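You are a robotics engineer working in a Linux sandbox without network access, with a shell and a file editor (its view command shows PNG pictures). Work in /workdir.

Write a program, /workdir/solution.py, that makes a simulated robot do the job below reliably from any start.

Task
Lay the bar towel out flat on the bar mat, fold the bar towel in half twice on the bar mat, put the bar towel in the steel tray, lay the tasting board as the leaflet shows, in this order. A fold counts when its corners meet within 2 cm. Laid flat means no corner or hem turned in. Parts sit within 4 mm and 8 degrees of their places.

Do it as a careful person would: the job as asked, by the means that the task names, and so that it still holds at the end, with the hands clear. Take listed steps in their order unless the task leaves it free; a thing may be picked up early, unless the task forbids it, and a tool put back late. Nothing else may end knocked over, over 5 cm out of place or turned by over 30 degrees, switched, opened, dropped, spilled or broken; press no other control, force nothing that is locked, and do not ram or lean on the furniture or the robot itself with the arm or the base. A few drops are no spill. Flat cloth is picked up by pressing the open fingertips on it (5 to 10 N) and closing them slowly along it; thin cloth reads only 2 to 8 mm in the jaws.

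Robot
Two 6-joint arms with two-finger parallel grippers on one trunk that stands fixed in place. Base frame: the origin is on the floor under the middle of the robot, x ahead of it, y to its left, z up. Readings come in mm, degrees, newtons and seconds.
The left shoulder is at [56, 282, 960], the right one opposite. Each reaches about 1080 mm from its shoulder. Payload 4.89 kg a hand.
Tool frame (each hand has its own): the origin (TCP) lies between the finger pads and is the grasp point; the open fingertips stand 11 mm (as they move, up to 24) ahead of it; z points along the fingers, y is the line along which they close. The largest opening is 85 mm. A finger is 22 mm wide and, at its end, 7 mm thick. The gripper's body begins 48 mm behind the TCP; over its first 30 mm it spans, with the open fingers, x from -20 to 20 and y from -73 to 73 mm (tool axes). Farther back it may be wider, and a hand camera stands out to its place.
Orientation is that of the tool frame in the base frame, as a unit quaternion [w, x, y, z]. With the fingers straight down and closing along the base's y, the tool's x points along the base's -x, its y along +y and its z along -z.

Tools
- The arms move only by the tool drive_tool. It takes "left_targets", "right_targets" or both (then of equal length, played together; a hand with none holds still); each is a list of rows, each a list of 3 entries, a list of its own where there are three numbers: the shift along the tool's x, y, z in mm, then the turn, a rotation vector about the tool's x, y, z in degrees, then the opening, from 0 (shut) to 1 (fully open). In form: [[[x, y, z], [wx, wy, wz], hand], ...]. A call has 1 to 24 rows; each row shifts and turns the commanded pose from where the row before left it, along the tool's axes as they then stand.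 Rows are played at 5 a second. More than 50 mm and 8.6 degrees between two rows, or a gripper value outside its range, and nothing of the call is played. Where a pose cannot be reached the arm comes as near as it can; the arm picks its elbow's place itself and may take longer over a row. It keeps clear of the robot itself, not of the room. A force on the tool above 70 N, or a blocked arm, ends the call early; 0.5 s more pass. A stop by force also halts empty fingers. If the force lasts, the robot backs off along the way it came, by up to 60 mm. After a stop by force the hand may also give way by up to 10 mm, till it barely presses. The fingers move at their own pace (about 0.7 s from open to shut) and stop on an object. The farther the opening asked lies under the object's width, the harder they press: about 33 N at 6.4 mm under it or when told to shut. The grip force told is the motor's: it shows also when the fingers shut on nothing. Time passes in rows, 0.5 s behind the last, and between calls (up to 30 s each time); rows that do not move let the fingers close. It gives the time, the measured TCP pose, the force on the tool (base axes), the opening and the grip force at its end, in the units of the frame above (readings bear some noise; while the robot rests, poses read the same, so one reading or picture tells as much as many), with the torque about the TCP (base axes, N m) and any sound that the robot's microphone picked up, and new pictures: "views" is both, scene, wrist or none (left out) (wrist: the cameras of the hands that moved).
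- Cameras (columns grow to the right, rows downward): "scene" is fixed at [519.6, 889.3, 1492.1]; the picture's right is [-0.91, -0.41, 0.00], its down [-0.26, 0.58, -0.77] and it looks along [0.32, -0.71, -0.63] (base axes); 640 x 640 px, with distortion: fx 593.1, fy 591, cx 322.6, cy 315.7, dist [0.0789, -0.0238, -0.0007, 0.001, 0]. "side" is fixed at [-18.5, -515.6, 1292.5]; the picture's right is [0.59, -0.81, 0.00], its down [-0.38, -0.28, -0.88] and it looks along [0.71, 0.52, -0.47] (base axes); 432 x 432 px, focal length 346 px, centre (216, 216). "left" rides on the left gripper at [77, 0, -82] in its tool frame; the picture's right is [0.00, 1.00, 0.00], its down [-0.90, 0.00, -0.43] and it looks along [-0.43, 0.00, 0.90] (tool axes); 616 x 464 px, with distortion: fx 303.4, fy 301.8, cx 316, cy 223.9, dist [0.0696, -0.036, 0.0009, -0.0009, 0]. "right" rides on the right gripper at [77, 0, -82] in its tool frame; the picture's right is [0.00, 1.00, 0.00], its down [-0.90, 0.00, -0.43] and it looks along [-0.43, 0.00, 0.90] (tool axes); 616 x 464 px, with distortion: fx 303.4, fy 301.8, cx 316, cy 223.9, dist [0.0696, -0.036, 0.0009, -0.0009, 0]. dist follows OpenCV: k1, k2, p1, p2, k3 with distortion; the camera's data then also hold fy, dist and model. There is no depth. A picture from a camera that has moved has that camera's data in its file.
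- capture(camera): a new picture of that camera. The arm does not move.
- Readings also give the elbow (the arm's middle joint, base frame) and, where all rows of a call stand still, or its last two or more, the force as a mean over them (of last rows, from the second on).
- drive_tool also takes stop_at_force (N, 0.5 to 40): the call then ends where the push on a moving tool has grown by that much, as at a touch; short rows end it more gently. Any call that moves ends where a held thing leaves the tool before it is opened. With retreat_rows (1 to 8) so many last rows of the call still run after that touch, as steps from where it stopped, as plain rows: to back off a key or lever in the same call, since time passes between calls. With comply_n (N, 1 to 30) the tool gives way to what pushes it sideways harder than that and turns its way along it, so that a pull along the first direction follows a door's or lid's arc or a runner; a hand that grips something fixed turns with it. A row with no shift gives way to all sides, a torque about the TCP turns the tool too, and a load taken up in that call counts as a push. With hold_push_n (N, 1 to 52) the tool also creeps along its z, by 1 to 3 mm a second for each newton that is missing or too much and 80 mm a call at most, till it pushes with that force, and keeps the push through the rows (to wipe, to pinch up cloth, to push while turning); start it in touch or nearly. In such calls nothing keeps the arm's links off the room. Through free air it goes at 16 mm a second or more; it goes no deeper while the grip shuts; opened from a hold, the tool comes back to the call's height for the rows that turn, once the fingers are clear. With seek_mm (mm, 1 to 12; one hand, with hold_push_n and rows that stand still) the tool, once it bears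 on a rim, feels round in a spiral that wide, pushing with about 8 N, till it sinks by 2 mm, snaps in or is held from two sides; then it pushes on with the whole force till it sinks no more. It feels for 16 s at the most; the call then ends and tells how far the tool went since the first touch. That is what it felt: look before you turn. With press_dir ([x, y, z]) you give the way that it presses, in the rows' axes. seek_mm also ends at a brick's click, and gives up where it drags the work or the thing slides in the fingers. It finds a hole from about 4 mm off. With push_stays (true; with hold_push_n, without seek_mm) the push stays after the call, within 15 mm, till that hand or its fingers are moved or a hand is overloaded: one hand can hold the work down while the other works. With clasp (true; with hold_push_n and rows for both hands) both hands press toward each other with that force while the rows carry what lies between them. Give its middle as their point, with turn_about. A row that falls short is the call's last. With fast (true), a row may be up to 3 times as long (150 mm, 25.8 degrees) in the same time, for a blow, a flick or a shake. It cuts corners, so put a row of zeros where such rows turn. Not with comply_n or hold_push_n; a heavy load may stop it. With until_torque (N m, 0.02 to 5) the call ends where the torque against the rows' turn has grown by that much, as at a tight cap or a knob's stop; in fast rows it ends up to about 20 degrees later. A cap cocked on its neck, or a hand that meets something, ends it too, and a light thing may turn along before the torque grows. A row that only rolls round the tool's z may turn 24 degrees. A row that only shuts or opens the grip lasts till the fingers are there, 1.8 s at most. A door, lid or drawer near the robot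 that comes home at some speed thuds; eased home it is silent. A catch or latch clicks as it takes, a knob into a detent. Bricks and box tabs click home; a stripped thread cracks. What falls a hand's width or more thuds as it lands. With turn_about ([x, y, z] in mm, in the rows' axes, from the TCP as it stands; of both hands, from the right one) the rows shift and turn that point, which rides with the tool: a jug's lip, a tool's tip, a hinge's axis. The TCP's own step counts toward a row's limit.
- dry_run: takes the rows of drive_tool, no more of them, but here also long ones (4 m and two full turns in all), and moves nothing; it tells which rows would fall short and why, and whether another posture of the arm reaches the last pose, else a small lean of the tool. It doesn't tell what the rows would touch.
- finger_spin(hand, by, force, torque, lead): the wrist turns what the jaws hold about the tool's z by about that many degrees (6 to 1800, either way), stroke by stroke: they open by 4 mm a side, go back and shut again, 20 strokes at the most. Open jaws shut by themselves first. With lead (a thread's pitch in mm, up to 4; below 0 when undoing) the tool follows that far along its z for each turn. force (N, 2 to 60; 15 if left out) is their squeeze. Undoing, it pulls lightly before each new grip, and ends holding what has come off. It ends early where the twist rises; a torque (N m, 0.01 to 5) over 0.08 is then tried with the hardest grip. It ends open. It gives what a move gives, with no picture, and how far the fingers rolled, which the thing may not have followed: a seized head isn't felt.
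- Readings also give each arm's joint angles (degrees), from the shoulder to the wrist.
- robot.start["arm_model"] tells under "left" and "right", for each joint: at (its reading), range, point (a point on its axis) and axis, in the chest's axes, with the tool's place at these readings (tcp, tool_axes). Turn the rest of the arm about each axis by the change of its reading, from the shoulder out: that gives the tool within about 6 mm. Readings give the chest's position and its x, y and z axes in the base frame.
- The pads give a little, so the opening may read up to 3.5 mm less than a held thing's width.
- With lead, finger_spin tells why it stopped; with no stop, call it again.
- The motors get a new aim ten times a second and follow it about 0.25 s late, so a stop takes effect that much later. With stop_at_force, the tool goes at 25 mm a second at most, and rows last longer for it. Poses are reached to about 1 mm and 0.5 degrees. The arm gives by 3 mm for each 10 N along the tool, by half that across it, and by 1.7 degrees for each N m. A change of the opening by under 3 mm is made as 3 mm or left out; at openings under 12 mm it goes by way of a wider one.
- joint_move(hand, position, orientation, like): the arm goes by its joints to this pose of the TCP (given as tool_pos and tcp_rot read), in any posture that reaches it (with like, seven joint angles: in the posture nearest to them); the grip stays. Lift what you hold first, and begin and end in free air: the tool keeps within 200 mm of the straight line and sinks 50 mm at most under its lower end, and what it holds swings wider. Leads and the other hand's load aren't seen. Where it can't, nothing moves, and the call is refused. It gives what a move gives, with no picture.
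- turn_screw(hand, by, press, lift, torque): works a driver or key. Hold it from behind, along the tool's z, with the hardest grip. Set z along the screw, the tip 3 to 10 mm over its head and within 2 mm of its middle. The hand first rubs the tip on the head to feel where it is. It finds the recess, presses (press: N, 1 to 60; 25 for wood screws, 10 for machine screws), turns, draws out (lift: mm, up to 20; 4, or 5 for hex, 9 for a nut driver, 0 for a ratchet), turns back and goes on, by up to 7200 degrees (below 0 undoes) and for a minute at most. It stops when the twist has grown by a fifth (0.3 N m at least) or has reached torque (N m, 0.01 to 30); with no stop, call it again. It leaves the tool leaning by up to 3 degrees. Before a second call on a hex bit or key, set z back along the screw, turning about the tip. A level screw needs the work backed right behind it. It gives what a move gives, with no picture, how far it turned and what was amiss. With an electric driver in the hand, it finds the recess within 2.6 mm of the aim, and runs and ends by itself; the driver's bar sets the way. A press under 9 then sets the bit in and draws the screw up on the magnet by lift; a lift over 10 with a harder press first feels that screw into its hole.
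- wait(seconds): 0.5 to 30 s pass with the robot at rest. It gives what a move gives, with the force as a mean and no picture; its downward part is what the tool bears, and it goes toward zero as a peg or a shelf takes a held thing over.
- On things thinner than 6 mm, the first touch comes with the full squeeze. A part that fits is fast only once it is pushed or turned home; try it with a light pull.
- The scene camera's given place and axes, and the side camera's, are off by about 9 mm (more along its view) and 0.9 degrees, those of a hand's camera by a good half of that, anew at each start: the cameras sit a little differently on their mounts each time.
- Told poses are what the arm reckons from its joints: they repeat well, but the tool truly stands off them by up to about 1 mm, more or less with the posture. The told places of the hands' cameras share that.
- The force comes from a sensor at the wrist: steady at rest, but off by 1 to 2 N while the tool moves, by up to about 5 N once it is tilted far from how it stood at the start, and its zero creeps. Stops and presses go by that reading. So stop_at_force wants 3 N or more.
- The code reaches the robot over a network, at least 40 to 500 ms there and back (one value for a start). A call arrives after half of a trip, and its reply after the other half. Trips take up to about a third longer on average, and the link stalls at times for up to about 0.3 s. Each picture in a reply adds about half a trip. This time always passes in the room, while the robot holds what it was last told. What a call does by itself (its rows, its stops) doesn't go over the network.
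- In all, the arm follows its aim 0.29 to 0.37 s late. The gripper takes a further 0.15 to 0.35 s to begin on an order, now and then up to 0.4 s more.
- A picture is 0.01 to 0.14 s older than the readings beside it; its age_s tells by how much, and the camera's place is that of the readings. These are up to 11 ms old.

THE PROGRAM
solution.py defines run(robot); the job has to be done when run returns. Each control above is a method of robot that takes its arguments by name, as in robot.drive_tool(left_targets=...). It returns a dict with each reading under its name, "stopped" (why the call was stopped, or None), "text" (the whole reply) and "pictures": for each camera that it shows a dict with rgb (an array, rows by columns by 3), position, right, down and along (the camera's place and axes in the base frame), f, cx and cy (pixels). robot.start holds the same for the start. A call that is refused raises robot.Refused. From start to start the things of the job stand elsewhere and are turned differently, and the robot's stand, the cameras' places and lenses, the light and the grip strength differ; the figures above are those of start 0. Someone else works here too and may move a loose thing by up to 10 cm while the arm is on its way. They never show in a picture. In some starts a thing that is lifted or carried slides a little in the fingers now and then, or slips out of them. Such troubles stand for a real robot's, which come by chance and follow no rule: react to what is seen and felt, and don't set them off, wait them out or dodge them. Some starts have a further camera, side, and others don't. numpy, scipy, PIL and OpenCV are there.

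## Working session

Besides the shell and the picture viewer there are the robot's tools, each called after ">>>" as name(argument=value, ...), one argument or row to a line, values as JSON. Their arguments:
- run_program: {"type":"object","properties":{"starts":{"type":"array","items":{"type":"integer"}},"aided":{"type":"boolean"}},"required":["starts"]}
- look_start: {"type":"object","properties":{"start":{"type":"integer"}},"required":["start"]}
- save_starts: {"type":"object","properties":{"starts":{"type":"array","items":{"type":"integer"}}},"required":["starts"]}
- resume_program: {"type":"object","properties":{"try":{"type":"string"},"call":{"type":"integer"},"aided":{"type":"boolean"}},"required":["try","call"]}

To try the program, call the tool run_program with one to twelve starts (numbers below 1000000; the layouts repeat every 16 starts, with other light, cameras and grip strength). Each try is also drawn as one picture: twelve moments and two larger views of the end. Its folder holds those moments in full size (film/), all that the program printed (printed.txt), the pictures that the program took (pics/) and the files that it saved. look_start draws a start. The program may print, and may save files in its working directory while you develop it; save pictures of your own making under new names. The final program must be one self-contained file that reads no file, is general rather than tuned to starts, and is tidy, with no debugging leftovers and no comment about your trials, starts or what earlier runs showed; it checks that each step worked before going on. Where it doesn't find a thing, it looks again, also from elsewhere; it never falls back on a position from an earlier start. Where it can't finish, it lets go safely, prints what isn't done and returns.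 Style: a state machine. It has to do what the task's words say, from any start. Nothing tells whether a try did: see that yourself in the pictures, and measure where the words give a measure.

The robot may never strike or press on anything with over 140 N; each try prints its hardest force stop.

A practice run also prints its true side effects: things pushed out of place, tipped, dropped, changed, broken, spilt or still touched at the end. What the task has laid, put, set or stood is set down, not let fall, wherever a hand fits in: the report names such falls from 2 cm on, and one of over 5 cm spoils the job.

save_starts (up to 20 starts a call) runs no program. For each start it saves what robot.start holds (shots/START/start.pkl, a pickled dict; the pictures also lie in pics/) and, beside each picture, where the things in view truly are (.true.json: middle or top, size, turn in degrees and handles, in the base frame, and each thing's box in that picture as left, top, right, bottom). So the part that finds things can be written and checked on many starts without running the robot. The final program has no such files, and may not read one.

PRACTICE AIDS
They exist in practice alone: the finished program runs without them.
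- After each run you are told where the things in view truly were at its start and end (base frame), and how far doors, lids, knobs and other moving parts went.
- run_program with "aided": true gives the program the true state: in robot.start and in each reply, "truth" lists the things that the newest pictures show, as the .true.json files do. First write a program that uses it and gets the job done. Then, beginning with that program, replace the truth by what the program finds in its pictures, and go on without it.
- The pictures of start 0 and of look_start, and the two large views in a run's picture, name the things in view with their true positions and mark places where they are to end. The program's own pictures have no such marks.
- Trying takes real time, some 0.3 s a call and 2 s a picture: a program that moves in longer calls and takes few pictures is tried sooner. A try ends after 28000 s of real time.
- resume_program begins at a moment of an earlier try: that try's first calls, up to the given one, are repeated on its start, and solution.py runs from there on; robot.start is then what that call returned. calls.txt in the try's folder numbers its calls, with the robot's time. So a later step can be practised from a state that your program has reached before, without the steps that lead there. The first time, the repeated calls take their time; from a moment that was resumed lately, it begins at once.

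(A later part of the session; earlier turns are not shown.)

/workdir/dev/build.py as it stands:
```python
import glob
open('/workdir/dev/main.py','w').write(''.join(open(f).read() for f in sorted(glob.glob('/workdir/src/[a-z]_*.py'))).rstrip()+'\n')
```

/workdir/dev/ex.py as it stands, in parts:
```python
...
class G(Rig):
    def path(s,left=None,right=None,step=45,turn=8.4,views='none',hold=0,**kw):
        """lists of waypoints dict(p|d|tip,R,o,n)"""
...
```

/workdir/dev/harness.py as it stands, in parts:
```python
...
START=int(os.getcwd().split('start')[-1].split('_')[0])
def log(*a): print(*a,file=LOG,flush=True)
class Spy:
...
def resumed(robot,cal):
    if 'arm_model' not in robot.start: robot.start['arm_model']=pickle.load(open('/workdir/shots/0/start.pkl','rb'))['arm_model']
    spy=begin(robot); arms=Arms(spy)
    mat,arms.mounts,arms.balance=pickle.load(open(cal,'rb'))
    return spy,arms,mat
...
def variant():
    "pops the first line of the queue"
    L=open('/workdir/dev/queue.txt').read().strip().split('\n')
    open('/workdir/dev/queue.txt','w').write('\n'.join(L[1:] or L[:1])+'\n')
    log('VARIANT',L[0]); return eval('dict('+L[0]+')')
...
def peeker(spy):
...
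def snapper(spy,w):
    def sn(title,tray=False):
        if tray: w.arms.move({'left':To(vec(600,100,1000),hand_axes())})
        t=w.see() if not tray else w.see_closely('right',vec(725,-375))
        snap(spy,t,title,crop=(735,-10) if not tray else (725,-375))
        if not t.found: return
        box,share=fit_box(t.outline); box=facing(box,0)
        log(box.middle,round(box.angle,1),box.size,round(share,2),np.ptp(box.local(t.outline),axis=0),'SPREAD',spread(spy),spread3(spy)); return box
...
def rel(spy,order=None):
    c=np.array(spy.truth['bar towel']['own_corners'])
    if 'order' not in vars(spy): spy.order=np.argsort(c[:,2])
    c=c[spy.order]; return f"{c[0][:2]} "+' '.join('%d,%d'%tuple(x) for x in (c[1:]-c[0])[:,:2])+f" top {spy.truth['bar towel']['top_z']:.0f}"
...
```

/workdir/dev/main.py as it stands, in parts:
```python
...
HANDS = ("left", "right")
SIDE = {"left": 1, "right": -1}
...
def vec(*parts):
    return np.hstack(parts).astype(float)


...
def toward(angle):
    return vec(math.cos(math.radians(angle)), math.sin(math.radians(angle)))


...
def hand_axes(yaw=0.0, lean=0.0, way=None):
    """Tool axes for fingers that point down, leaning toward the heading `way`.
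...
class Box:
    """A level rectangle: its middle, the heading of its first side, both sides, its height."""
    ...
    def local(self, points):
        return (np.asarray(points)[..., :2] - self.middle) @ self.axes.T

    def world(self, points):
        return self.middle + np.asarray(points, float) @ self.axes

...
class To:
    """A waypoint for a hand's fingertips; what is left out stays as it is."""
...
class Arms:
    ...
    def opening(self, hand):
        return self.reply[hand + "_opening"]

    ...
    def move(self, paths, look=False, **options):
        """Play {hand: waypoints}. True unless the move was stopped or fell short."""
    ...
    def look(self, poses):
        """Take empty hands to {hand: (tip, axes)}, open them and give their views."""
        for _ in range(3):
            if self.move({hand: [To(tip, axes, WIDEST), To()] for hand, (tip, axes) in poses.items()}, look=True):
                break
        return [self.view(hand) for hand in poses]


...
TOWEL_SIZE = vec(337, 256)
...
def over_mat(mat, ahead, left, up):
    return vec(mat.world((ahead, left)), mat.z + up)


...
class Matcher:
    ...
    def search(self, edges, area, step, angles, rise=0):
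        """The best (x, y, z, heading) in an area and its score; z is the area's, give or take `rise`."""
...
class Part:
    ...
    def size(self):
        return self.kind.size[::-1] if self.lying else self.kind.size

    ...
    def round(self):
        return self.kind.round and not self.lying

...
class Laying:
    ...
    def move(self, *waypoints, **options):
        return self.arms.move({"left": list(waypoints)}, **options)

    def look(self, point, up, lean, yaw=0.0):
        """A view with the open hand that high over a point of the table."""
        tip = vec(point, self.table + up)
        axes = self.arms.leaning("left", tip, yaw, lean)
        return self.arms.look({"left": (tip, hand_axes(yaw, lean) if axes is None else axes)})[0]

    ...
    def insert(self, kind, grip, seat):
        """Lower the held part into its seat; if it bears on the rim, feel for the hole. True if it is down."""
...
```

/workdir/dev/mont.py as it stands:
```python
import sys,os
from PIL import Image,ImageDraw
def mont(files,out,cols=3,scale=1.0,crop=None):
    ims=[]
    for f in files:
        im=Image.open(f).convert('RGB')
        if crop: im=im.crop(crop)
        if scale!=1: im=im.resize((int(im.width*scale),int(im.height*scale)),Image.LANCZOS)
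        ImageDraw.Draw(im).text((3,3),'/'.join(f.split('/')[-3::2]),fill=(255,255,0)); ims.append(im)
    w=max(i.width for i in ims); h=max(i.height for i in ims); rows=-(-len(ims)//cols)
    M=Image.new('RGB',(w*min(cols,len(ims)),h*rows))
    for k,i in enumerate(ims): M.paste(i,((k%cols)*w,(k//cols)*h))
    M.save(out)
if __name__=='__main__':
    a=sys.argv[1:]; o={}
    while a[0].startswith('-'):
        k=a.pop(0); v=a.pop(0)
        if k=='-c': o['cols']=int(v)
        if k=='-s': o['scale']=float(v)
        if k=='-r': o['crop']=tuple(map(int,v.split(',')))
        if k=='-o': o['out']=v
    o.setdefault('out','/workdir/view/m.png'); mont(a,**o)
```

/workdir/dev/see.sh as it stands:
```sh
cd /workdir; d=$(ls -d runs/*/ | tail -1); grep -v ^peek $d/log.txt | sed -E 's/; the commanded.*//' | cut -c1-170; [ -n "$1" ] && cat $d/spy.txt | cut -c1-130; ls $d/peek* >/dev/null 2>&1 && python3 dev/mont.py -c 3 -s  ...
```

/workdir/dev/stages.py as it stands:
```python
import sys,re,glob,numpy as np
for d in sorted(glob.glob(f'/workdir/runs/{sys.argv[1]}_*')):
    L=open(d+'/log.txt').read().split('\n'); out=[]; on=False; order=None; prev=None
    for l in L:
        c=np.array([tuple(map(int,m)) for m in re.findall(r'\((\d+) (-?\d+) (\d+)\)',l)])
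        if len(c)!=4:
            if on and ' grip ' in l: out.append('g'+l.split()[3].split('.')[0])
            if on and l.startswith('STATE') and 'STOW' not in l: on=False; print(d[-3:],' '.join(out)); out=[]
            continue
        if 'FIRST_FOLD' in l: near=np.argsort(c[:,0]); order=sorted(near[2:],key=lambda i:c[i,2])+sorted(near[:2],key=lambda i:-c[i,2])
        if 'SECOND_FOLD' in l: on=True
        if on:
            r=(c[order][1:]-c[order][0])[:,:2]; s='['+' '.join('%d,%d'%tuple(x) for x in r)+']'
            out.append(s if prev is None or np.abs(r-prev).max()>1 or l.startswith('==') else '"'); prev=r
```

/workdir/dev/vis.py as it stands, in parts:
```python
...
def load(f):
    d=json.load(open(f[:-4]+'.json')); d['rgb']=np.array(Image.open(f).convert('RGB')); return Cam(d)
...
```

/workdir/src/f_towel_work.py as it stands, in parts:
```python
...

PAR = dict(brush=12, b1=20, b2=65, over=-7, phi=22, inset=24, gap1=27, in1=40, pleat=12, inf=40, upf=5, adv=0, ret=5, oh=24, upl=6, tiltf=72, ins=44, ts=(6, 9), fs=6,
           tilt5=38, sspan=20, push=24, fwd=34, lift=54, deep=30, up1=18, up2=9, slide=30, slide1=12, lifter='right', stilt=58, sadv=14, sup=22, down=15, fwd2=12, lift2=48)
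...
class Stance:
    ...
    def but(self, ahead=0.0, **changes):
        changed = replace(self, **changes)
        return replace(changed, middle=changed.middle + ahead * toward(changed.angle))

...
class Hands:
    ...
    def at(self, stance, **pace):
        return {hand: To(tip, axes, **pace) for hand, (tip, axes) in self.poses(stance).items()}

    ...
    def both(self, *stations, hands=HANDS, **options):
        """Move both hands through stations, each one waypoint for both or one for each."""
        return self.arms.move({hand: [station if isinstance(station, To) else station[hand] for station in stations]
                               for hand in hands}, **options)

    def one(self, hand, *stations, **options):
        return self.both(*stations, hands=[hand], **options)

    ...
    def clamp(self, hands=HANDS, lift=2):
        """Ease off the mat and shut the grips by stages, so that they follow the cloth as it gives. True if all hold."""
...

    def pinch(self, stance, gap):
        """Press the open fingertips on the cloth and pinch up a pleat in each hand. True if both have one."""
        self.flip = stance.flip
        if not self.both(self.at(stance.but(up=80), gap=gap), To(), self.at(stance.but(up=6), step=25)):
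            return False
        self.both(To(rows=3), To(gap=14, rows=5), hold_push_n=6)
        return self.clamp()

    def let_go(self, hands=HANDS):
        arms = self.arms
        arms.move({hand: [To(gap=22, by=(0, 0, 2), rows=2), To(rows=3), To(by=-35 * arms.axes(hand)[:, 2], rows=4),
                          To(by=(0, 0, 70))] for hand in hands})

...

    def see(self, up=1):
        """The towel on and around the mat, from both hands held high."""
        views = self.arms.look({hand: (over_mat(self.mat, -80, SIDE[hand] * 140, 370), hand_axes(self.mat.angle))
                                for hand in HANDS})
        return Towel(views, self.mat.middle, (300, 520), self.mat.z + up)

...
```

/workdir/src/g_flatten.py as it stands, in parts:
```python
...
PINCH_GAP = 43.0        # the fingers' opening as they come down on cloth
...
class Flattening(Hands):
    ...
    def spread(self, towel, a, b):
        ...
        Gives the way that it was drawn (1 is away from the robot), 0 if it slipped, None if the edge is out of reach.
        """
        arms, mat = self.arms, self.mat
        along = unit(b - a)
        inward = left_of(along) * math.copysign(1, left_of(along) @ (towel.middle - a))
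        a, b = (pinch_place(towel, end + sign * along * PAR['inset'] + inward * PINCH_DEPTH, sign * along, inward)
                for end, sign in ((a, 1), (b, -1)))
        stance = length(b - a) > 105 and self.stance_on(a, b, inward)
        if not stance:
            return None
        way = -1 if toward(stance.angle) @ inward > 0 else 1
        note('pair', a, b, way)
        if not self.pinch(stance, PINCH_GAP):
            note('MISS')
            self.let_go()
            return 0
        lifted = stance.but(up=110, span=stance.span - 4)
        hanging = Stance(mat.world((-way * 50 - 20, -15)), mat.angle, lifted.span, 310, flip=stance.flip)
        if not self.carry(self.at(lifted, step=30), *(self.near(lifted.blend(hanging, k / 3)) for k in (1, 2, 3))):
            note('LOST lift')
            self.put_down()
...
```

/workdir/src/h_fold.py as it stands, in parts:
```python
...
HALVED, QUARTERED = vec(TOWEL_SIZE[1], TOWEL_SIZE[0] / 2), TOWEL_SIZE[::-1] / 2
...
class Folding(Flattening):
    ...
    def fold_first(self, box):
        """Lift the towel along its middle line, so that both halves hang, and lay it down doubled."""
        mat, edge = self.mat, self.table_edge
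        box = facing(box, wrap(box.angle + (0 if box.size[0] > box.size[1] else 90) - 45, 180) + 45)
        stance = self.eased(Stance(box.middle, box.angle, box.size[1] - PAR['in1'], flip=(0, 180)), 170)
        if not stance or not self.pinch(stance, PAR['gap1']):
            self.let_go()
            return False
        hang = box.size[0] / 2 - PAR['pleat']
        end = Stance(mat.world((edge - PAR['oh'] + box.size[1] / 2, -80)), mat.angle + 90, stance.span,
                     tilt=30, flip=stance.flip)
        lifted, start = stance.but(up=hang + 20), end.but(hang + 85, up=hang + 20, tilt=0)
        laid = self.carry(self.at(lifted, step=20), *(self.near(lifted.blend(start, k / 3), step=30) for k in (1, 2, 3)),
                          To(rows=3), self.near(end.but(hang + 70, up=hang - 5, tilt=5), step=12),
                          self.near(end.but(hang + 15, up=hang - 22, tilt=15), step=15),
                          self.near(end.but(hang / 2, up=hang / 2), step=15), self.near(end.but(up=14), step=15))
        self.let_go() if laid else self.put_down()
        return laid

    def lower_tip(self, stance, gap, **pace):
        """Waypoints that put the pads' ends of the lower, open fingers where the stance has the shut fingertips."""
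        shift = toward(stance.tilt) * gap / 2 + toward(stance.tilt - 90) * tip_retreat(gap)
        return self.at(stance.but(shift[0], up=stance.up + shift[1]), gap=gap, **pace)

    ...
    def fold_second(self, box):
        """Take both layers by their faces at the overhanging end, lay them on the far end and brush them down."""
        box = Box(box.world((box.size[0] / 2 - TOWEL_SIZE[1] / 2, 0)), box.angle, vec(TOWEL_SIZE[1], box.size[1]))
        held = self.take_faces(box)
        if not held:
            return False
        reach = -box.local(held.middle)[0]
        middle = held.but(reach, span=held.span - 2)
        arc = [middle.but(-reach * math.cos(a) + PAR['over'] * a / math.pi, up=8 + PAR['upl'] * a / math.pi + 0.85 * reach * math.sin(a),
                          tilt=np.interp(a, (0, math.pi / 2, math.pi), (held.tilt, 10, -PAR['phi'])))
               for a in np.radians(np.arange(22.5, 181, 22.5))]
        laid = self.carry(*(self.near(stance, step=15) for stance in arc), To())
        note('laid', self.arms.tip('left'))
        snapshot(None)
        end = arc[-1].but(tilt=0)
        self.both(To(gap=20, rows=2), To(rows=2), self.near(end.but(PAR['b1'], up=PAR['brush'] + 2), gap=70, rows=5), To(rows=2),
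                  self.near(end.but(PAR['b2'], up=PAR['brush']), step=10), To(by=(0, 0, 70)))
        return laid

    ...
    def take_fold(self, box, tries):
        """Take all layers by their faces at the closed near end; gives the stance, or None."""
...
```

```bash
cd /workdir; for s in 144 146 147 149 151 152 154 155; do echo "#### $s"; sed -n '/^== [0-9]* FIRST_FOLD/,/^== [0-9]* SECOND_FOLD/p' runs/060_start$s/log.txt | grep -vE "SPREAD|STATE|depth" | head -9 | sed -E 's/ open.*//; s/t[0-9]+ #[0-9]+ real[0-9]+//' | cut -c1-110; done
```

```text
#### 144
== 13 FIRST_FOLD  (570 63 724) (820 64 752) (821 65 755) (571 61 731)
   at 107 (572 63 757) (820 64 752) (821 65 755) (571 60 757)
391s #109 grip 22.5 43.9 o 2.9 2.4
   at 109 (572 61 758) (820 64 752) (821 65 755) (567 58 760)
399s #111 laid [789.  46. 758.] o 2.9 2.4
   at 111 (797 61 777) (820 65 750) (822 66 752) (799 59 780)
408s #113 NEAT? [758. -14.] -0.1 [127. 164.] 96 [130. 171.] [3. 1. 3. 2.] o 85.2 83.5
== 14 SECOND_FOLD  (817 64 756) (821 65 748) (822 66 750) (820 63 756)
#### 146
== 10 FIRST_FOLD  (824 64 751) (571 62 730) (570 59 732) (817 62 751)
   at 103 (824 64 751) (570 58 755) (569 55 756) (817 62 751)
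   !! 105 stopped in row 3 (right hand): the held thing left the tool; the commanded pose is now the measured 
330s #105 grip 0.9 0.0 o 3.6 4.4
332s #106 grip 35.0 34.7 o 2.3 2.3
   at 106 (824 64 751) (570 58 758) (568 55 760) (817 62 751)
339s #108 laid [801.  42. 763.] o 2.3 2.3
   at 108 (824 65 747) (808 60 782) (810 57 783) (820 61 752)
350s #110 NEAT? [778. -20.] 0.2 [131. 166.] 97 [134. 171.] [3. 1. 1. 0.] o 85.3 84.5
#### 147
== 7 FIRST_FOLD  (566 62 733) (822 64 745) (819 64 747) (566 62 735)
   at 75 (571 61 758) (822 64 745) (819 64 747) (565 59 760)
   !! 77 stopped in row 4 (right hand): the held thing left the tool; the commanded pose is now the measured o
262s #77 grip 18.6 36.2 o 2.9 2.3
   at 77 (571 59 759) (822 64 745) (819 64 747) (565 56 761)
270s #79 laid [795.  42. 757.] o 2.9 2.3
   at 79 (804 59 779) (822 64 745) (822 63 749) (805 56 781)
279s #81 NEAT? [770. -17.] -1.0 [132. 164.] 73 [138. 170.] [9. 3. 6. 7.] o 85.3 85.3
== 8 SECOND_FOLD  (827 61 758) (822 64 745) (822 64 747) (840 56 748)
#### 149
== 10 FIRST_FOLD  (821 58 745) (567 57 734) (566 63 735) (813 59 747)
   at 103 (821 58 745) (576 58 764) (573 60 767) (813 59 747)
   !! 105 stopped in row 4 (left hand): the held thing left the tool; the commanded pose is now the measured o
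362s #105 grip 42.5 42.7 o 2.4 2.4
   at 105 (821 58 745) (569 57 760) (566 59 762) (813 59 747)
369s #107 laid [791.  41. 758.] o 2.4 2.4
   at 107 (821 59 745) (800 55 781) (801 56 781) (819 57 748)
377s #109 NEAT? [758. -20.] -1.2 [127. 164.] 98 [130. 170.] [2. 2. 3. 2.] o 84.4 85.2
== 11 SECOND_FOLD  (821 59 745) (818 59 754) (823 61 754) (820 58 747)
#### 151
== 8 FIRST_FOLD  (563 61 741) (817 62 749) (824 64 748) (569 62 731)
   at 88 (568 57 766) (817 62 749) (824 64 748) (572 60 757)
   !! 89 stopped in row 8 (right hand): the held thing left the tool; the commanded pose is now the measured o
298s #90 grip 26.6 26.7 o 2.5 2.8
   at 90 (564 54 761) (817 62 749) (824 64 748) (572 59 758)
306s #92 laid [800.  42. 763.] o 2.8 2.8
   at 92 (810 53 786) (821 59 749) (824 64 749) (808 57 782)
317s #94 NEAT? [778. -19.] -0.3 [129. 166.] 84 [132. 171.] [9. 1. 2. 6.] o 83.7 85.2
== 9 SECOND_FOLD  (846 54 745) (822 59 747) (825 64 745) (839 58 750)
#### 152
== 8 FIRST_FOLD  (818 65 752) (565 63 736) (571 58 717) (811 58 753)
   at 86 (818 65 752) (581 58 774) (572 58 759) (812 58 753)
287s #88 grip 16.8 23.1 o 2.7 2.7
289s #89 grip 23.2 23.8 o 2.7 2.7
   at 89 (818 65 752) (572 59 758) (569 56 758) (812 58 753)
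295s #91 laid [780.  46. 757.] o 2.7 2.7
   at 91 (817 64 759) (786 61 773) (788 59 780) (810 59 755)
303s #93 NEAT? [753. -17.] 1.2 [127. 163.] 90 [134. 172.] [4. 2. 3. 3.] o 84.0 85.3
== 9 SECOND_FOLD  (822 63 749) (806 63 749) (806 63 760) (813 59 747)
#### 154
== 10 FIRST_FOLD  (819 63 745) (571 62 723) (568 64 724) (816 62 747)
== 11   (819 63 745) (571 62 723) (568 64 724) (816 62 747)
334s #98 edges 1.7 1.0 0.8 0.8 stalls 0 o 85.2 85.2
334s #98 pair [593.  34.] [795.  33.] 1 o 85.2 85.2
347s #101 grip 26.5 41.4 o 2.4 2.4
352s #103 taut 201.6 205.1 o 2.4 2.4
== 12   (676 -171 745) (663 84 745) (966 98 745) (971 -148 745)
367s #108 flat? 0.9 [ 3.  3.  3. 12.] [307. 256.] -10.0 0.0 o 85.2 85.2
== 13   (641 -175 745) (626 83 745) (962 97 745) (971 -148 745)
#### 155
== 8 FIRST_FOLD  (574 64 727) (825 63 745) (818 60 747) (565 61 746)
   !! 84 left hand out of reach, approached as far as the arm can: row 4 (row 4: the arm would meet the other 
   at 86 (574 63 760) (825 63 745) (818 60 747) (574 60 765)
294s #88 grip 30.7 30.5 o 3.0 2.2
   at 88 (572 63 758) (825 63 745) (818 60 747) (571 60 759)
301s #90 laid [798.  42. 763.] o 2.2 2.2
   at 90 (807 58 784) (825 63 745) (820 59 751) (807 55 782)
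315s #92 NEAT? [771. -20.] -1.7 [127. 165.] 86 [131. 171.] [6. 1. 2. 5.] o 85.1 85.1
== 9 SECOND_FOLD  (831 57 760) (825 63 745) (821 60 747) (840 55 745)
```

```bash
cd /workdir; cat > dev/fold2.py <<'E'
import sys,re,glob,pickle,numpy as np
sys.path.insert(0,'/workdir/dev'); import main
def C(l): return np.array([tuple(map(int,m)) for m in re.findall(r'\((\d+) (-?\d+) (\d+)\)',l)])
for run in sys.argv[1:]:
  for d in sorted(glob.glob(f'/workdir/runs/{run}_*')):
    mat,mounts,_=pickle.load(open(d+'/cal.pkl','rb')); L=open(d+'/log.txt').read().split('\n')
    edge=float([l for l in L if l.startswith('edge')][0].split()[1])
    for i,l in enumerate(L):
        if re.match(r'== \d+ FIRST_FOLD',l):
            n=[float(x) for x in re.findall(r'-?[\d.]+',L[i-1].split('NEAT?')[1])]; c=C(l); o=np.argsort(c[:,0])
            rest=L[i+1:i+22]; laid=[x for x in rest if ' laid ' in x]; fin=[x for x in rest if re.match(r'== \d+ SECOND',x)]
            if not laid or not fin: continue
            f=C(fin[0]); p=re.findall(r'-?\d+',laid[0].split('laid')[1])[:3]
            print(d[-3:],f'mat {mat.middle[0]:.1f} z{mat.z:.1f} sx{mat.size[0]:.0f} edge {mat.middle[0]+edge:.1f} | box far {n[0]+n[3]/2:.1f} near {n[0]-n[3]/2:.1f} a{n[2]} | true far {c[o[2:],0]} near {c[o[:2],0]} z{c[o[:2],2]} | laid {p[0]} {p[2]} | top {f[o[:2],0]} bot {f[o[2:],0]} d {f[o[:2],0].mean()-f[o[2:],0].mean():.0f}')
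E
python3 dev/fold2.py 058 060; cat src/e_survey.py
```

```text
132 mat 800.2 z742.7 sx368 edge 590.1 | box far 822.0 near 576.0 a0.2 | true far [818 819] near [567 567] z[729 745] | laid 790 757 | top [820 816] bot [830 819] d -6
133 mat 801.6 z743.3 sx368 edge 590.0 | box far 823.0 near 573.0 a-0.2 | true far [816 819] near [566 567] z[732 720] | laid 793 758 | top [826 825] bot [816 820] d 8
134 mat 797.8 z743.5 sx366 edge 589.0 | box far 820.0 near 572.0 a0.2 | true far [812 821] near [564 566] z[736 730] | laid 788 758 | top [820 817] bot [820 821] d -2
134 mat 797.8 z743.5 sx366 edge 589.0 | box far 819.5 near 572.5 a0.3 | true far [817 819] near [566 567] z[729 728] | laid 789 761 | top [833 820] bot [833 820] d 0
135 mat 800.7 z743.6 sx367 edge 590.3 | box far 824.5 near 575.5 a-0.1 | true far [817 821] near [568 574] z[721 725] | laid 794 758 | top [823 825] bot [817 822] d 4
137 mat 798.1 z743.3 sx367 edge 589.1 | box far 820.5 near 571.5 a1.3 | true far [816 818] near [565 567] z[730 735] | laid 788 757 | top [814 819] bot [817 821] d -2
138 mat 799.3 z743.8 sx367 edge 590.0 | box far 822.5 near 571.5 a0.4 | true far [822 823] near [570 574] z[729 722] | laid 792 758 | top [824 819] bot [822 824] d -2
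139 mat 799.4 z743.7 sx367 edge 589.9 | box far 822.0 near 572.0 a-0.1 | true far [816 820] near [564 566] z[737 720] | laid 790 757 | top [821 821] bot [816 820] d 3
141 mat 799.9 z743.9 sx365 edge 589.7 | box far 826.0 near 572.0 a-0.5 | true far [818 827] near [566 570] z[742 734] | laid 799 759 | top [853 842] bot [845 827] d 12
142 mat 798.5 z743.8 sx368 edge 589.7 | box far 823.0 near 573.0 a-0.2 | true far [821 826] near [571 573] z[737 726] | laid 792 758 | top [822 819] bot [821 826] d -3
143 mat 801.2 z743.8 sx369 edge 590.5 | box far 826.0 near 574.0 a0.3 | true far [823 823] near [567 570] z[730 734] | laid 798 758 | top [825 828] bot [824 823] d 3
144 mat 799.2 z743.1 sx367 edge 589.5 | box far 821.5 near 572.5 a0.4 | true far [820 821] near [570 571] z[724 731] | laid 789 758 | top [817 820] bot [821 822] d -3
146 mat 801.2 z743.8 sx369 edge 590.1 | box far 827.5 near 572.5 a0.7 | true far [817 824] near [570 571] z[732 730] | laid 801 763 | top [842 838] bot [821 824] d 18
147 mat 800.4 z743.7 sx367 edge 589.8 | box far 824.5 near 571.5 a0.3 | true far [819 822] near [566 566] z[733 735] | laid 795 757 | top [827 840] bot [822 822] d 12
149 mat 798.9 z743.9 sx367 edge 589.6 | box far 821.5 near 570.5 a-0.3 | true far [813 821] near [566 567] z[735 734] | laid 791 758 | top [823 818] bot [820 821] d 0
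150 mat 801.6 z743.9 sx367 edge 590.4 | box far 829.5 near 574.5 a1.9 | true far [813 832] near [561 577] z[722 743] | laid 802 759 | top [831 813] bot [813 833] d -1
151 mat 801.7 z744.4 sx368 edge 590.3 | box far 827.0 near 571.0 a0.1 | true far [817 824] near [563 569] z[741 731] | laid 800 763 | top [846 839] bot [822 825] d 19
152 mat 799.1 z743.3 sx369 edge 590.0 | box far 817.0 near 571.0 a0.9 | true far [811 818] near [565 571] z[736 717] | laid 780 757 | top [806 806] bot [813 822] d -12
155 mat 799.9 z743.1 sx367 edge 589.7 | box far 824.5 near 569.5 a-1.0 | true far [818 825] near [565 574] z[746 727] | laid 798 763 | top [840 831] bot [821 825] d 12
# ---------------------------------------------------------------- the survey

def over_mat(mat, ahead, left, up):
    return vec(mat.world((ahead, left)), mat.z + up)


def survey(arms):
    """Find the mat, feel its height and set both hand cameras right by its edges."""
    height = arms.shoulder["left"][2]
    mat = None
    for ahead, aside, lean in ((700, 140, 0), (620, 140, 15), (650, 330, 5)):
        views = arms.look({hand: (vec(ahead, SIDE[hand] * aside, height + 140), hand_axes(0, lean)) for hand in HANDS})
        mat = mat_from_pair(views)
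        if mat:
            break
    else:
        raise Trouble("the bar mat was not found")

    pictures = [(hand, view.picture) for hand, view in zip(HANDS, views)]
    for ahead, aside, up, yaw, lean in ((-110, 150, 230, 0, 20), (-20, 150, 240, 70, 0), (-20, 150, 220, -70, 0)):
        views = arms.look({hand: (over_mat(mat, ahead, SIDE[hand] * aside, up), hand_axes(mat.angle + yaw, lean))
                           for hand in HANDS})
        pictures += [(hand, view.picture) for hand, view in zip(HANDS, views)]
    arms.mounts, mat, misfit = calibrate(pictures, mat, touched=False)
    if misfit > 1.0:
        raise Trouble("the pictures of the bar mat do not agree")
    arms.balance = {hand: colour_balance(View(picture, arms.mounts[hand]), mat) for hand, picture in pictures[:2]}

    spots = {hand: over_mat(mat, -90, SIDE[hand] * 110, 0) for hand in HANDS}
    arms.move({hand: [To(spots[hand] + (0, 0, 110), hand_axes(mat.angle), 0), To(spots[hand] + (0, 0, 14))]
               for hand in HANDS})
    for _ in range(4):
        arms.move({hand: To(rows=8) for hand in HANDS}, hold_push_n=5)
        if all(arms.force(hand)[2] > 3.5 for hand in HANDS):
            mat.z = min(arms.tip(hand)[2] for hand in HANDS)
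            arms.mounts, mat, _ = calibrate(pictures, mat, touched=True)
            break
    arms.move({hand: To(by=(0, 0, 120)) for hand in HANDS})
    return mat


def mat_from_pair(views):
    """The mat, with its height from the shift between two views; or None."""
    z = views[0].position[2] - 450
    mats = [find_mat(view, z) for view in views]
    if not all(mats):
        return None
    base = (views[0].position - views[1].position)[:2]
    scale = 1 / (1 - (mats[0].middle - mats[1].middle) @ base / (base @ base))
    middle = np.mean([view.position[:2] + (mat.middle - view.position[:2]) * scale
                      for view, mat in zip(views, mats)], 0)
    if np.abs(mats[0].size / mats[1].size - 1).max() > 0.12 or not 0.6 < scale < 1.5:
        return None
    return Box(middle, (mats[0].angle + mats[1].angle) / 2, (mats[0].size + mats[1].size) / 2 * scale,
               views[0].position[2] - 450 * scale)
```

```bash
cd /workdir; python3 dev/fold2.py 058 060 > /tmp/f2.txt; python3 - <<'E'
import re,numpy as np
R=[]
for l in open('/tmp/f2.txt'):
    g=lambda p:[float(x) for x in re.search(p,l).groups()]
    R.append(g(r'mat ([\d.]+)')+g(r'edge ([\d.]+)')+g(r'box far ([\d.]+) near ([\d.]+)')+g(r'true far \[(\d+) (\d+)\] near \[(\d+) (\d+)')+g(r'laid (\d+) (\d+)')+g(r' d (-?\d+)'))
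R=np.array(R); R=R[np.abs(R[:,4]-R[:,5])<15]
mat,edge,bf,bn,f0,f1,n0,n1,laid,lz,d=R.T; F=(f0+f1)/2
def reg(y,**X):
    A=np.c_[np.ones(len(y)),np.array(list(X.values())).T]; c=np.linalg.lstsq(A,y,rcond=None)[0]; print(dict(zip(['c']+list(X),c.round(2))),'res',np.std(y-A@c).round(1),'of',np.std(y).round(1))
reg(d,laid=laid-790); reg(d,laid=laid-790,F=F-819.5); reg(d,laid=laid-790,F=F-819.5,lz=lz-758); reg(F-819.5,bf=bf-822.5); reg(F-819.5,bf=bf-822.5,mat=mat-800); reg(d,laid=laid-790,mat=mat-800)
E
sed -i 's/if on and l.startswith(.STATE.)/if on and l.startswith("TRIAL"): out.append("\\n     "+l.split()[1])\n            if on and l.startswith(("STATE","END"))/' dev/stages.py; sed -i "s/out.append('g'+l.split()\[3\].split('.')\[0\])/pass\n            if on and (' nip ' in l or ' under ' in l): out.append('o'+'\/'.join(x for x in l.split()[-2:] if float(x)<40))/" dev/stages.py; python3 dev/stages.py 060
```

```text
{'c': np.float64(-0.33), 'laid': np.float64(1.42)} res 3.8 of 8.2
{'c': np.float64(-1.57), 'laid': np.float64(1.9), 'F': np.float64(-1.4)} res 2.8 of 8.2
{'c': np.float64(-1.51), 'laid': np.float64(1.73), 'F': np.float64(-1.27), 'lz': np.float64(0.5)} res 2.7 of 8.2
{'c': np.float64(-0.27), 'bf': np.float64(0.65)} res 1.7 of 2.5
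{'c': np.float64(-0.71), 'bf': np.float64(1.01), 'mat': np.float64(-1.04)} res 1.5 of 2.5
{'c': np.float64(0.12), 'laid': np.float64(1.32), 'mat': np.float64(0.64)} res 3.7 of 8.2
144 [1,1 -1,-2 -4,-1] 
     Rs o3.1 [2,0 1,-2 0,0] o5.2/3.1 " [3,1 4,-1 1,1] o5.2/4.0 " " [4,0 2,-1 -1,2] 
     Lf o7.9 [4,0 3,-1 -6,2] o8.4/4.3 " " o6.0/4.3 [5,0 2,-1 -7,4] [6,0 4,-1 -1,2] [6,0 4,-2 -1,2]
146 [3,3 21,-4 17,0] 
     Rf o4.4 [1,2 20,-4 2,1] o4.4/4.4 [4,2 19,-1 -3,4] [7,1 21,-1 0,3] o4.4/12.5 " [22,-12 17,0 -4,6] [21,-12 16,1 -4,6] 
     Ls o4.4 [28,-13 18,1 -3,5] o4.4/4.7 " " o4.7/4.7 " [26,-5 17,4 0,7] [26,-7 17,4 0,10] 
     Rs o2.3 [30,-11 19,3 1,9] o5.2/2.3 [32,-12 19,4 0,9] [39,-14 21,5 2,8] o5.2/3.6 " [33,-17 20,1 3,6] [32,-18 19,1 2,6]
147 [0,0 18,-8 5,-3]
149 [-1,-1 2,2 -3,0] 
     Ls o2.8 [-1,-1 -1,3 -7,1] o2.8/3.6 " " o4.8/3.6 [0,-2 -1,3 -10,2] [4,-2 1,3 -12,1] [5,-3 4,2 -8,0] 
     Rf o3.2 [5,-2 -3,-3 -18,-5] o4.4/3.2 [4,-2 -8,-1 -23,-3] [4,-2 -6,-1 -21,-3] o4.4/3.6 " [-4,24 -15,27 -29,26] [-2,24 -13,27 -26,27]
150 [-20,28 -20,20 -2,23] 
     Rf o3.2 [-20,27 -28,21 -17,28] o4.0/2.9 [-21,28 -27,23 -19,30] [-22,28 -30,22 -22,25] o4.0/3.6 [-21,31 -31,24 -23,27] [-18,36 -34,29 -24,29] [-17,36 -33,29 -23,31]
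151 [-3,-5 21,-10 14,-6] 
     Lf o3.1 [-9,-5 12,-5 -5,-3] o3.1/3.1 [-8,-4 14,-6 0,-4] [-4,-5 18,-8 6,-5] o12.1/3.1 [-3,-5 20,-9 6,-4] [2,-3 16,-3 0,1] [3,-3 17,-3 1,1] 
     Rs o12.1 [4,-3 19,-2 3,1] o9.6/11.5 [4,-3 20,-3 3,3] [4,-3 20,-2 2,5] o4.0/3.7 " [9,-5 19,-2 1,3] [9,-5 20,-2 3,2] 
     Ls o3.1 [10,-5 17,1 -12,4] o3.1/4.3 [10,-5 18,1 -6,5] [10,-6 18,-1 -3,4] o4.3/4.3 [9,-6 11,0 -9,6] [4,-3 10,1 -9,3] [5,-4 10,1 -8,3]
152 [-9,-4 -16,0 -16,0] 
     Rs o3.7 [-9,-5 -17,-2 -16,-2] o11.6/3.7 [-9,-5 -19,-1 -20,0] [-11,-3 -21,0 -21,1] o11.6/12.2 " [-19,7 -30,4 -29,6] [-19,6 -30,4 -30,6]
155 [-4,-3 15,-8 6,-6] 
     Lf o11.8 [-20,0 -1,-1 -11,1] o11.8/4.1 [-18,1 1,-2 -8,1] " o10.4/4.1 [-26,4 -3,1 -12,3] [-24,-2 -9,5 -17,9] [-24,-1 -8,5 -13,8] 
     Rf o4.4 [-29,3 -6,1 -13,5] o4.8/3.7 [-28,4 -8,2 -18,8] [-32,4 -9,2 -13,7] o4.8/14.1 " [-37,19 -21,13 -30,20] [-36,20 -19,13 -29,20]
```

```bash
cd /workdir; python3 - <<'E'
import re,glob
rows={'FIRST':[], 'SECOND':[], 'STOW':[]}
for run in ('045','058','060'):
  for d in sorted(glob.glob(f'runs/{run}_*')):
    L=open(d+'/log.txt').read().split('\n')
    for i,l in enumerate(L):
        m=re.match(r'== \d+ (FIRST|SECOND|STOW)',l)
        if m and 'NEAT' in L[i-1] and L[i+1].startswith('SPREAD'):
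            n=[float(x) for x in re.findall(r'-?[\d.]+',L[i-1].split('NEAT?')[1])]
            if m[1]=='STOW' and n[1]<-200 and 'STOW' in L[i+3] and '==' in L[i+3]: pass
            rows[m[1]].append((int(L[i+1].split()[1]),d[-3:]+('t' if n[1]<-200 else ''),n[3:5],n[5],n[6:8],n[8:12]))
for k,v in rows.items():
    print(k)
    o=[f"{r[0]:3d} {r[1]:4s} {r[2][0]:.0f}x{r[2][1]:.0f} {r[3]:3.0f} {r[4][0]:.0f}x{r[4][1]:.0f} "+','.join(f'{x:.0f}' for x in r[5]) for r in sorted(v)]
    h=(len(o)+2)//3
    for i in range(h): print(' | '.join(f'{x:44s}' for x in o[i::h]))
E
```

```text
FIRST
  1 132  246x167  95 254x170 5,2,6,2         |   5 142  250x168  98 254x171 4,6,6,3         |   9 155  255x166  89 264x169 1,7,11,1       
  2 144  249x168  97 255x170 1,8,7,1         |   5 143  252x168  98 255x170 3,6,6,5         |  10 152  246x168  93 256x171 4,0,7,1        
  3 127  249x168  95 255x171 2,6,10,1        |   6 124  250x167  95 257x170 4,1,6,1         |  13 126  250x168  86 259x171 7,1,9,3        
  3 134  247x166  95 252x170 5,4,7,9         |   6 139  250x167  96 256x171 2,5,8,1         |  13 141  254x165  96 263x167 2,3,9,2        
  3 147  253x167  98 255x170 2,4,10,1        |   7 120  247x167  97 249x171 4,7,7,2         |  16 129  256x166  94 260x167 2,4,11,2       
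  4 121  252x169  96 255x172 1,7,11,1        |   7 131  251x167  92 258x171 4,2,10,8        |  22 130  239x166  92 250x169 4,4,7,1        
  4 122  250x167  99 254x170 1,3,5,1         |   7 133  250x168  94 258x170 3,7,0,2         |  34 150  255x167  82 265x176 11,6,3,2       
  4 130  246x167  94 254x170 2,7,5,2         |   7 146  255x167  98 259x169 1,6,8,3         |  38 148  263x166  73 276x172 7,14,1,12      
  4 138  251x166  97 256x171 2,7,8,5         |   7 151  256x167  93 261x168 1,5,9,1         | 257 125  322x257  81 329x263 8,2,5,8        
  4 154  238x168  87 250x172 2,4,10,1        |   8 149  251x167  97 256x170 6,1,10,0        | 257 127  257x317  93 264x320 3,2,6,1        
  5 123  245x167  96 249x170 2,2,10,2        |   9 125  249x168  96 255x170 3,1,10,1        | 259 123  312x256  95 314x259 6,1,2,6        
  5 128  251x167  97 257x171 2,2,6,3         |   9 134  248x168  93 259x171 2,2,8,0        
  5 137  249x166  99 254x170 3,2,4,1         |   9 135  249x166  93 258x170 2,9,1,1        
SECOND
  5 144  127x164  96 130x171 3,1,3,2         |  11 135  128x164 100 131x169 3,4,2,0         |  21 128  128x164  93 132x171 5,1,2,3        
  5 149  127x164  98 130x170 2,2,3,2         |  12 121  126x166  94 128x172 7,4,1,2         |  21 146  131x166  97 134x171 3,1,1,0        
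  6 124  126x165  95 128x170 5,3,2,1         |  12 130  128x164  97 130x171 3,1,1,3         |  22 123  133x166  92 135x171 5,2,1,7        
  6 134  124x165  95 126x171 5,1,2,1         |  13 125  125x166  97 128x170 6,4,1,0         |  25 120  126x164  89 132x171 6,2,2,3        
  6 138  127x165  98 129x171 3,1,3,2         |  13 133  128x165  98 130x170 7,3,1,2         |  25 131  129x165  87 136x172 6,1,5,2        
  7 137  124x165  98 126x171 4,2,3,1         |  15 134  135x166  87 140x169 4,2,7,5         |  25 151  129x166  84 132x171 9,1,2,6        
  7 142  127x164  94 130x170 2,2,6,2         |  16 132  127x165  93 133x170 2,3,3,3         |  28 141  128x163  80 140x170 7,3,2,2        
  9 143  131x166  96 134x171 5,2,4,2         |  16 152  127x163  90 134x172 4,2,3,3         |  34 150  127x167  88 133x176 6,1,6,7        
 10 126  125x167  96 129x173 6,3,2,4         |  20 127  129x165  93 133x172 6,1,2,1         |  43 129  140x163  72 152x172 3,9,16,1       
 10 139  128x164  97 132x170 4,3,3,4         |  20 147  132x164  73 138x170 9,3,6,7        
 11 122  126x164  95 129x170 5,2,1,1         |  20 155  127x165  86 131x171 6,1,2,5        
STOW
  4 134  113x164  79 128x167 4,1,2,2         |  13 149  126x161  95 132x164 2,2,5,2         |  26 130t 137x166  84 140x175 4,9,10,0       
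  4 134  122x165  86 128x168 4,0,2,2         |  17 125t 126x161  93 131x167 7,4,2,0         |  26 132t 132x167  82 137x174 10,6,7,3       
  4 134  122x165  90 127x168 4,1,2,2         |  17 126t 127x163  94 134x167 4,4,2,1         |  31 146  124x166  95 127x171 4,9,3,8        
  5 144  128x164  98 131x167 3,3,4,2         |  17 151  128x164  86 136x169 7,2,2,4         |  31 146  127x165  93 131x171 5,7,0,10       
  7 144t 127x161 100 132x165 3,1,4,0         |  18 122t 131x163  96 135x168 6,5,4,1         |  31 152  135x164  81 146x170 7,3,2,9        
  8 138  125x166  94 131x168 3,1,3,2         |  18 151t 133x165  80 141x168 8,7,9,7         |  32 120t 127x166  80 137x169 10,0,3,4       
  8 138  126x165  99 130x168 3,2,3,1         |  20 142t 126x164  89 129x173 5,8,4,4         |  34 137t 123x164  65 133x170 12,12,1,1      
  8 143  128x166 100 133x170 5,1,2,2         |  20 151  130x165  83 137x170 6,5,3,5         |  34 137t 125x168  78 130x180 16,15,2,1      
  9 135  114x164  86 126x167 3,0,3,2         |  21 128t 125x163  96 130x168 10,1,4,2        |  37 149t 131x160  87 135x166 9,11,5,5       
  9 135  122x165  91 126x170 3,0,0,1         |  21 141t 120x160  76 136x164 2,0,12,2        |  38 131t 128x163  80 135x170 7,1,1,8        
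  9 135  124x164  94 128x170 4,1,1,1         |  22 123t 125x161  90 132x167 4,1,3,2         |  38 146t 121x167  82 133x173 5,9,1,6        
  9 143t 129x165  95 134x169 6,4,5,1         |  24 124t 127x161  97 133x165 3,5,2,2         |  39 127t 130x163  80 136x172 8,3,8,2        
 11 133t 126x163  97 130x168 5,2,2,2         |  24 134t 135x167  82 140x172 7,5,5,5         |  41 155  131x164  72 134x175 14,5,1,7       
 12 138t 131x164  94 137x167 4,5,6,1         |  24 134t 136x165  81 145x168 6,6,5,4         |  44 150  121x163  69 143x175 1,1,3,5        
 13 121t 125x162  97 129x167 4,3,3,3         |  24 155  125x166  97 129x170 7,3,1,5        
 13 139t 126x162  97 128x167 4,6,4,4         |  26 130t 135x162  78 145x172 1,6,12,3       
```

```bash
cd /workdir; python3 - <<'E'
s=open('src/f_towel_work.py').read()
s=s.replace('''        """Press the open fingertips on the cloth and pinch up a pleat in each hand. True if both have one."""
        self.flip = stance.flip
        if not self.both(self.at(stance.but(up=80), gap=gap), To(), self.at(stance.but(up=6), step=25)):
            return False
        self.both(To(rows=3), To(gap=14, rows=5), hold_push_n=6)
        return self.clamp()
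''','''        """Press the open fingertips on the cloth and pinch up a pleat in each hand. True if both have one."""
        self.both(self.at(stance.but(up=6), step=25))
        self.both(To(rows=3), To(gap=14, rows=5), hold_push_n=6)
        return self.clamp()
''').replace('def pinch(self, stance, gap):','''def come_over(self, stance, gap):
        """Bring the hands over their places. If the arms will not go there, they go back; then False."""
        self.flip = stance.flip
        if self.both(self.at(stance.but(up=80), gap=gap), To()):
            return True
        self.arms.move({hand: To(*self.lookout(hand)) for hand in HANDS})
        return False

    def pinch(self, stance):''').replace('''        views = self.arms.look({hand: (over_mat(self.mat, -80, SIDE[hand] * 140, 370), hand_axes(self.mat.angle))
                                for hand in HANDS})
''','''        views = self.arms.look({hand: self.lookout(hand) for hand in HANDS})
''').replace('''    def see(self, up=1):''','''    def lookout(self, hand):
        return over_mat(self.mat, -80, SIDE[hand] * 140, 370), hand_axes(self.mat.angle)

    def see(self, up=1):''').replace("gap1=27","gap1=31").replace("pleat=12","pleat=14")
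open('src/f_towel_work.py','w').write(s)
s=open('src/g_flatten.py').read()
s=s.replace('''        if not stance:
            return None
        way = -1''','''        if not stance or not self.come_over(stance, PINCH_GAP):
            return None
        way = -1''').replace("self.pinch(stance, PINCH_GAP)","self.pinch(stance)")
open('src/g_flatten.py','w').write(s)
s=open('src/h_fold.py').read()
s=s.replace('''        if not stance or not self.pinch(stance, PAR['gap1']):
            self.let_go()''','''        if not stance or not self.come_over(stance, PAR['gap1']):
            return False
        if not self.pinch(stance):
            self.let_go()''')
s=s.replace('''        box = Box(box.world((box.size[0] / 2 - TOWEL_SIZE[1] / 2, 0)), box.angle, vec(TOWEL_SIZE[1], box.size[1]))
''','''        far = box.world((box.size[0] / 2, 0))
        beyond = self.mat.local(far)[0] - (self.table_edge - PAR['oh'] + HALVED[0] + 1)
        far -= 0.75 * np.clip(beyond, -6, 6) * toward(box.angle)    # the hands laid it more exactly than it is seen
        box = Box(far - HALVED[0] / 2 * toward(box.angle), box.angle, vec(HALVED[0], box.size[1]))
''')
open('src/h_fold.py','w').write(s)
E
python3 dev/build.py; grep -n "STATE STOW" runs/060_start152/log.txt; grep edge runs/060_start152/log.txt | head -1; sed -n 90,96p runs/060_start152/calls.txt | cut -c1-100
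cat > solution.py <<'E'
import sys
sys.path.insert(0,'/workdir/dev')
from harness import *
def run(robot):
    d=f'/workdir/runs/060_start{START}'
    spy,arms,mat=resumed(robot,d+'/cal.pkl')
    w=Folding(arms,mat); w.table_edge=float(open(d+'/log.txt').read().split('\nedge ')[-1].split('edge ')[-1 if 0 else 0].split()[0]) if 0 else 590-mat.middle[0]
    PAR.update(variant())
    pk=peeker(spy); sn=snapper(spy,w)
    def peek(t=None): pk(); log('  ',spy.n,rel(spy),arms.opening('left'),arms.opening('right'))
    box=sn('fold2'); log(rel(spy))
    sfa=w.shut_from_above
    def sfa2(held,hands=HANDS):
        w.both(w.lower_tip(held,40,rows=3),To(),hands=hands); peek()
        w.both(w.lower_tip(held,14,rows=3),To(),w.lower_tip(held,7),hands=hands); ok=w.clamp(hands,lift=0); peek(); return ok
    w.shut_from_above=sfa2
    main.snapshot=peek; log(w.take_fold(box,0))
E
echo "lifter='right'" > dev/queue.txt
```

```text
59:STATE STOW t303 #93 real834
edge -209.1527837535272
90 294.1 s drive_tool
91 295.1 s drive_tool
92 300.1 s drive_tool
93 303.2 s drive_tool
94 307.1 s drive_tool
95 311.8 s drive_tool
96 315.1 s drive_tool
```

>>> resume_program(
  try="060_start152",
  call=93,
  aided=true,
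)

```text
start 152: the program ran to its end; ended at 360 s after 40 calls; force stops 0; side effects: bar towel is still touched; picture: runs/061_start152/film.png
truly, at the start (base frame, mm): bar towel middle [945.0, -341.0, 761.0], its own corners [[885.0, -362.0, 741.0], [950.0, -431.0, 759.0], [985.0, -422.0, 744.0], [872.0, -274.0, 741.0]], 20% lying open; bar mat top [800.0, -10.0, 744.0], turned -90.0 degrees; towel tray top [725.0, -375.0, 744.0], turned -90.0 degrees; yellow taster glass middle [902.0, 334.0, 776.0], turned -111.0 degrees; yellow name block middle [793.0, 395.0, 756.0], turned -84.0 degrees; red taster glass middle [935.0, 518.0, 776.0], turned -68.0 degrees; red name block middle [787.0, 236.0, 756.0], turned -101.0 degrees; black taster glass middle [944.0, 226.0, 776.0], turned -124.0 degrees; black name block middle [898.0, 432.0, 756.0], turned -110.0 degrees; blue taster glass middle [967.0, 418.0, 776.0], turned -104.0 degrees; blue name block middle [838.0, 288.0, 756.0], turned -87.0 degrees; steel tray middle [725.0, -375.0, 751.0], turned -90.0 degrees
truly, at the end (base frame, mm): bar towel middle [754.0, -14.0, 761.0], its own corners [[821.0, 65.0, 746.0], [804.0, 64.0, 748.0], [807.0, 64.0, 755.0], [810.0, 61.0, 746.0]], 24% lying open; bar mat top [800.0, -10.0, 744.0], turned -90.0 degrees; towel tray top [725.0, -375.0, 744.0], turned -90.0 degrees; yellow taster glass middle [902.0, 334.0, 776.0], turned -111.0 degrees; yellow name block middle [793.0, 395.0, 756.0], turned -84.0 degrees; red taster glass middle [935.0, 518.0, 776.0], turned -68.0 degrees; red name block middle [787.0, 236.0, 756.0], turned -101.0 degrees; black taster glass middle [944.0, 226.0, 776.0], turned -124.0 degrees; black name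 block middle [898.0, 432.0, 756.0], turned -110.0 degrees; blue taster glass middle [967.0, 418.0, 776.0], turned -104.0 degrees; blue name block middle [838.0, 288.0, 756.0], turned -87.0 degrees; steel tray middle [725.0, -375.0, 751.0], turned -90.0 degrees; tasting board middle [705.0, 370.0, 755.0], turned -90.0 degrees; wheat beer can middle [1145.0, -100.0, 797.0], turned -105.0 degrees
```

```bash
cd /workdir; bash dev/see.sh
```

```text
VARIANT lifter='right'
== 0 fold2 t304 #1 real640 (822 63 749) (806 63 749) (806 63 760) (813 59 747) open 0.26 top 766
[756. -19.] 0.8 [129. 168.] 0.97 [135. 170.] SPREAD 16 19
[813.  59.] 9,4 -7,4 -7,4 top 766
   8 [813.  59.] 9,5 -7,4 -6,5 top 777 84.0 40.5
324s #10 grip 23.8 o 84.0 3.1
   12 [813.  59.] 9,5 -7,5 -5,5 top 778 84.0 3.1
324s #12 nip o 84.0 3.1
   16 [812.  60.] 8,4 -8,3 -7,3 top 803 79.9 3.1
   19 [812.  60.] 8,4 -8,3 -7,3 top 803 40.1 3.1
336s #21 grip 19.0 o 12.9 3.1
338s #22 grip 19.2 o 12.9 3.1
340s #23 grip 18.7 o 12.9 3.1
   26 [812.  60.] 8,4 -7,3 -7,4 top 803 12.9 3.1
342s #26 under left o 12.9 3.1
   29 [812.  60.] 9,4 -7,4 -6,4 top 783 12.9 40.5
   33 [811.  61.] 10,4 -6,4 -4,4 top 810 12.9 79.9
   36 [811.  61.] 10,4 -6,4 -4,4 top 810 12.9 40.5
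359s #38 grip 23.8 o 12.9 3.7
   40 [810.  61.] 11,4 -6,3 -3,3 top 810 12.9 3.7
359s #40 under right o 12.9 3.7
Stance(middle=array([722., -19.]), angle=np.float64(0.8312820525196969), span=np.float64(123.76951802746822), up=9, splay=(7, 7), tilt=58, flip=(0, 0))
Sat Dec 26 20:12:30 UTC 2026
```

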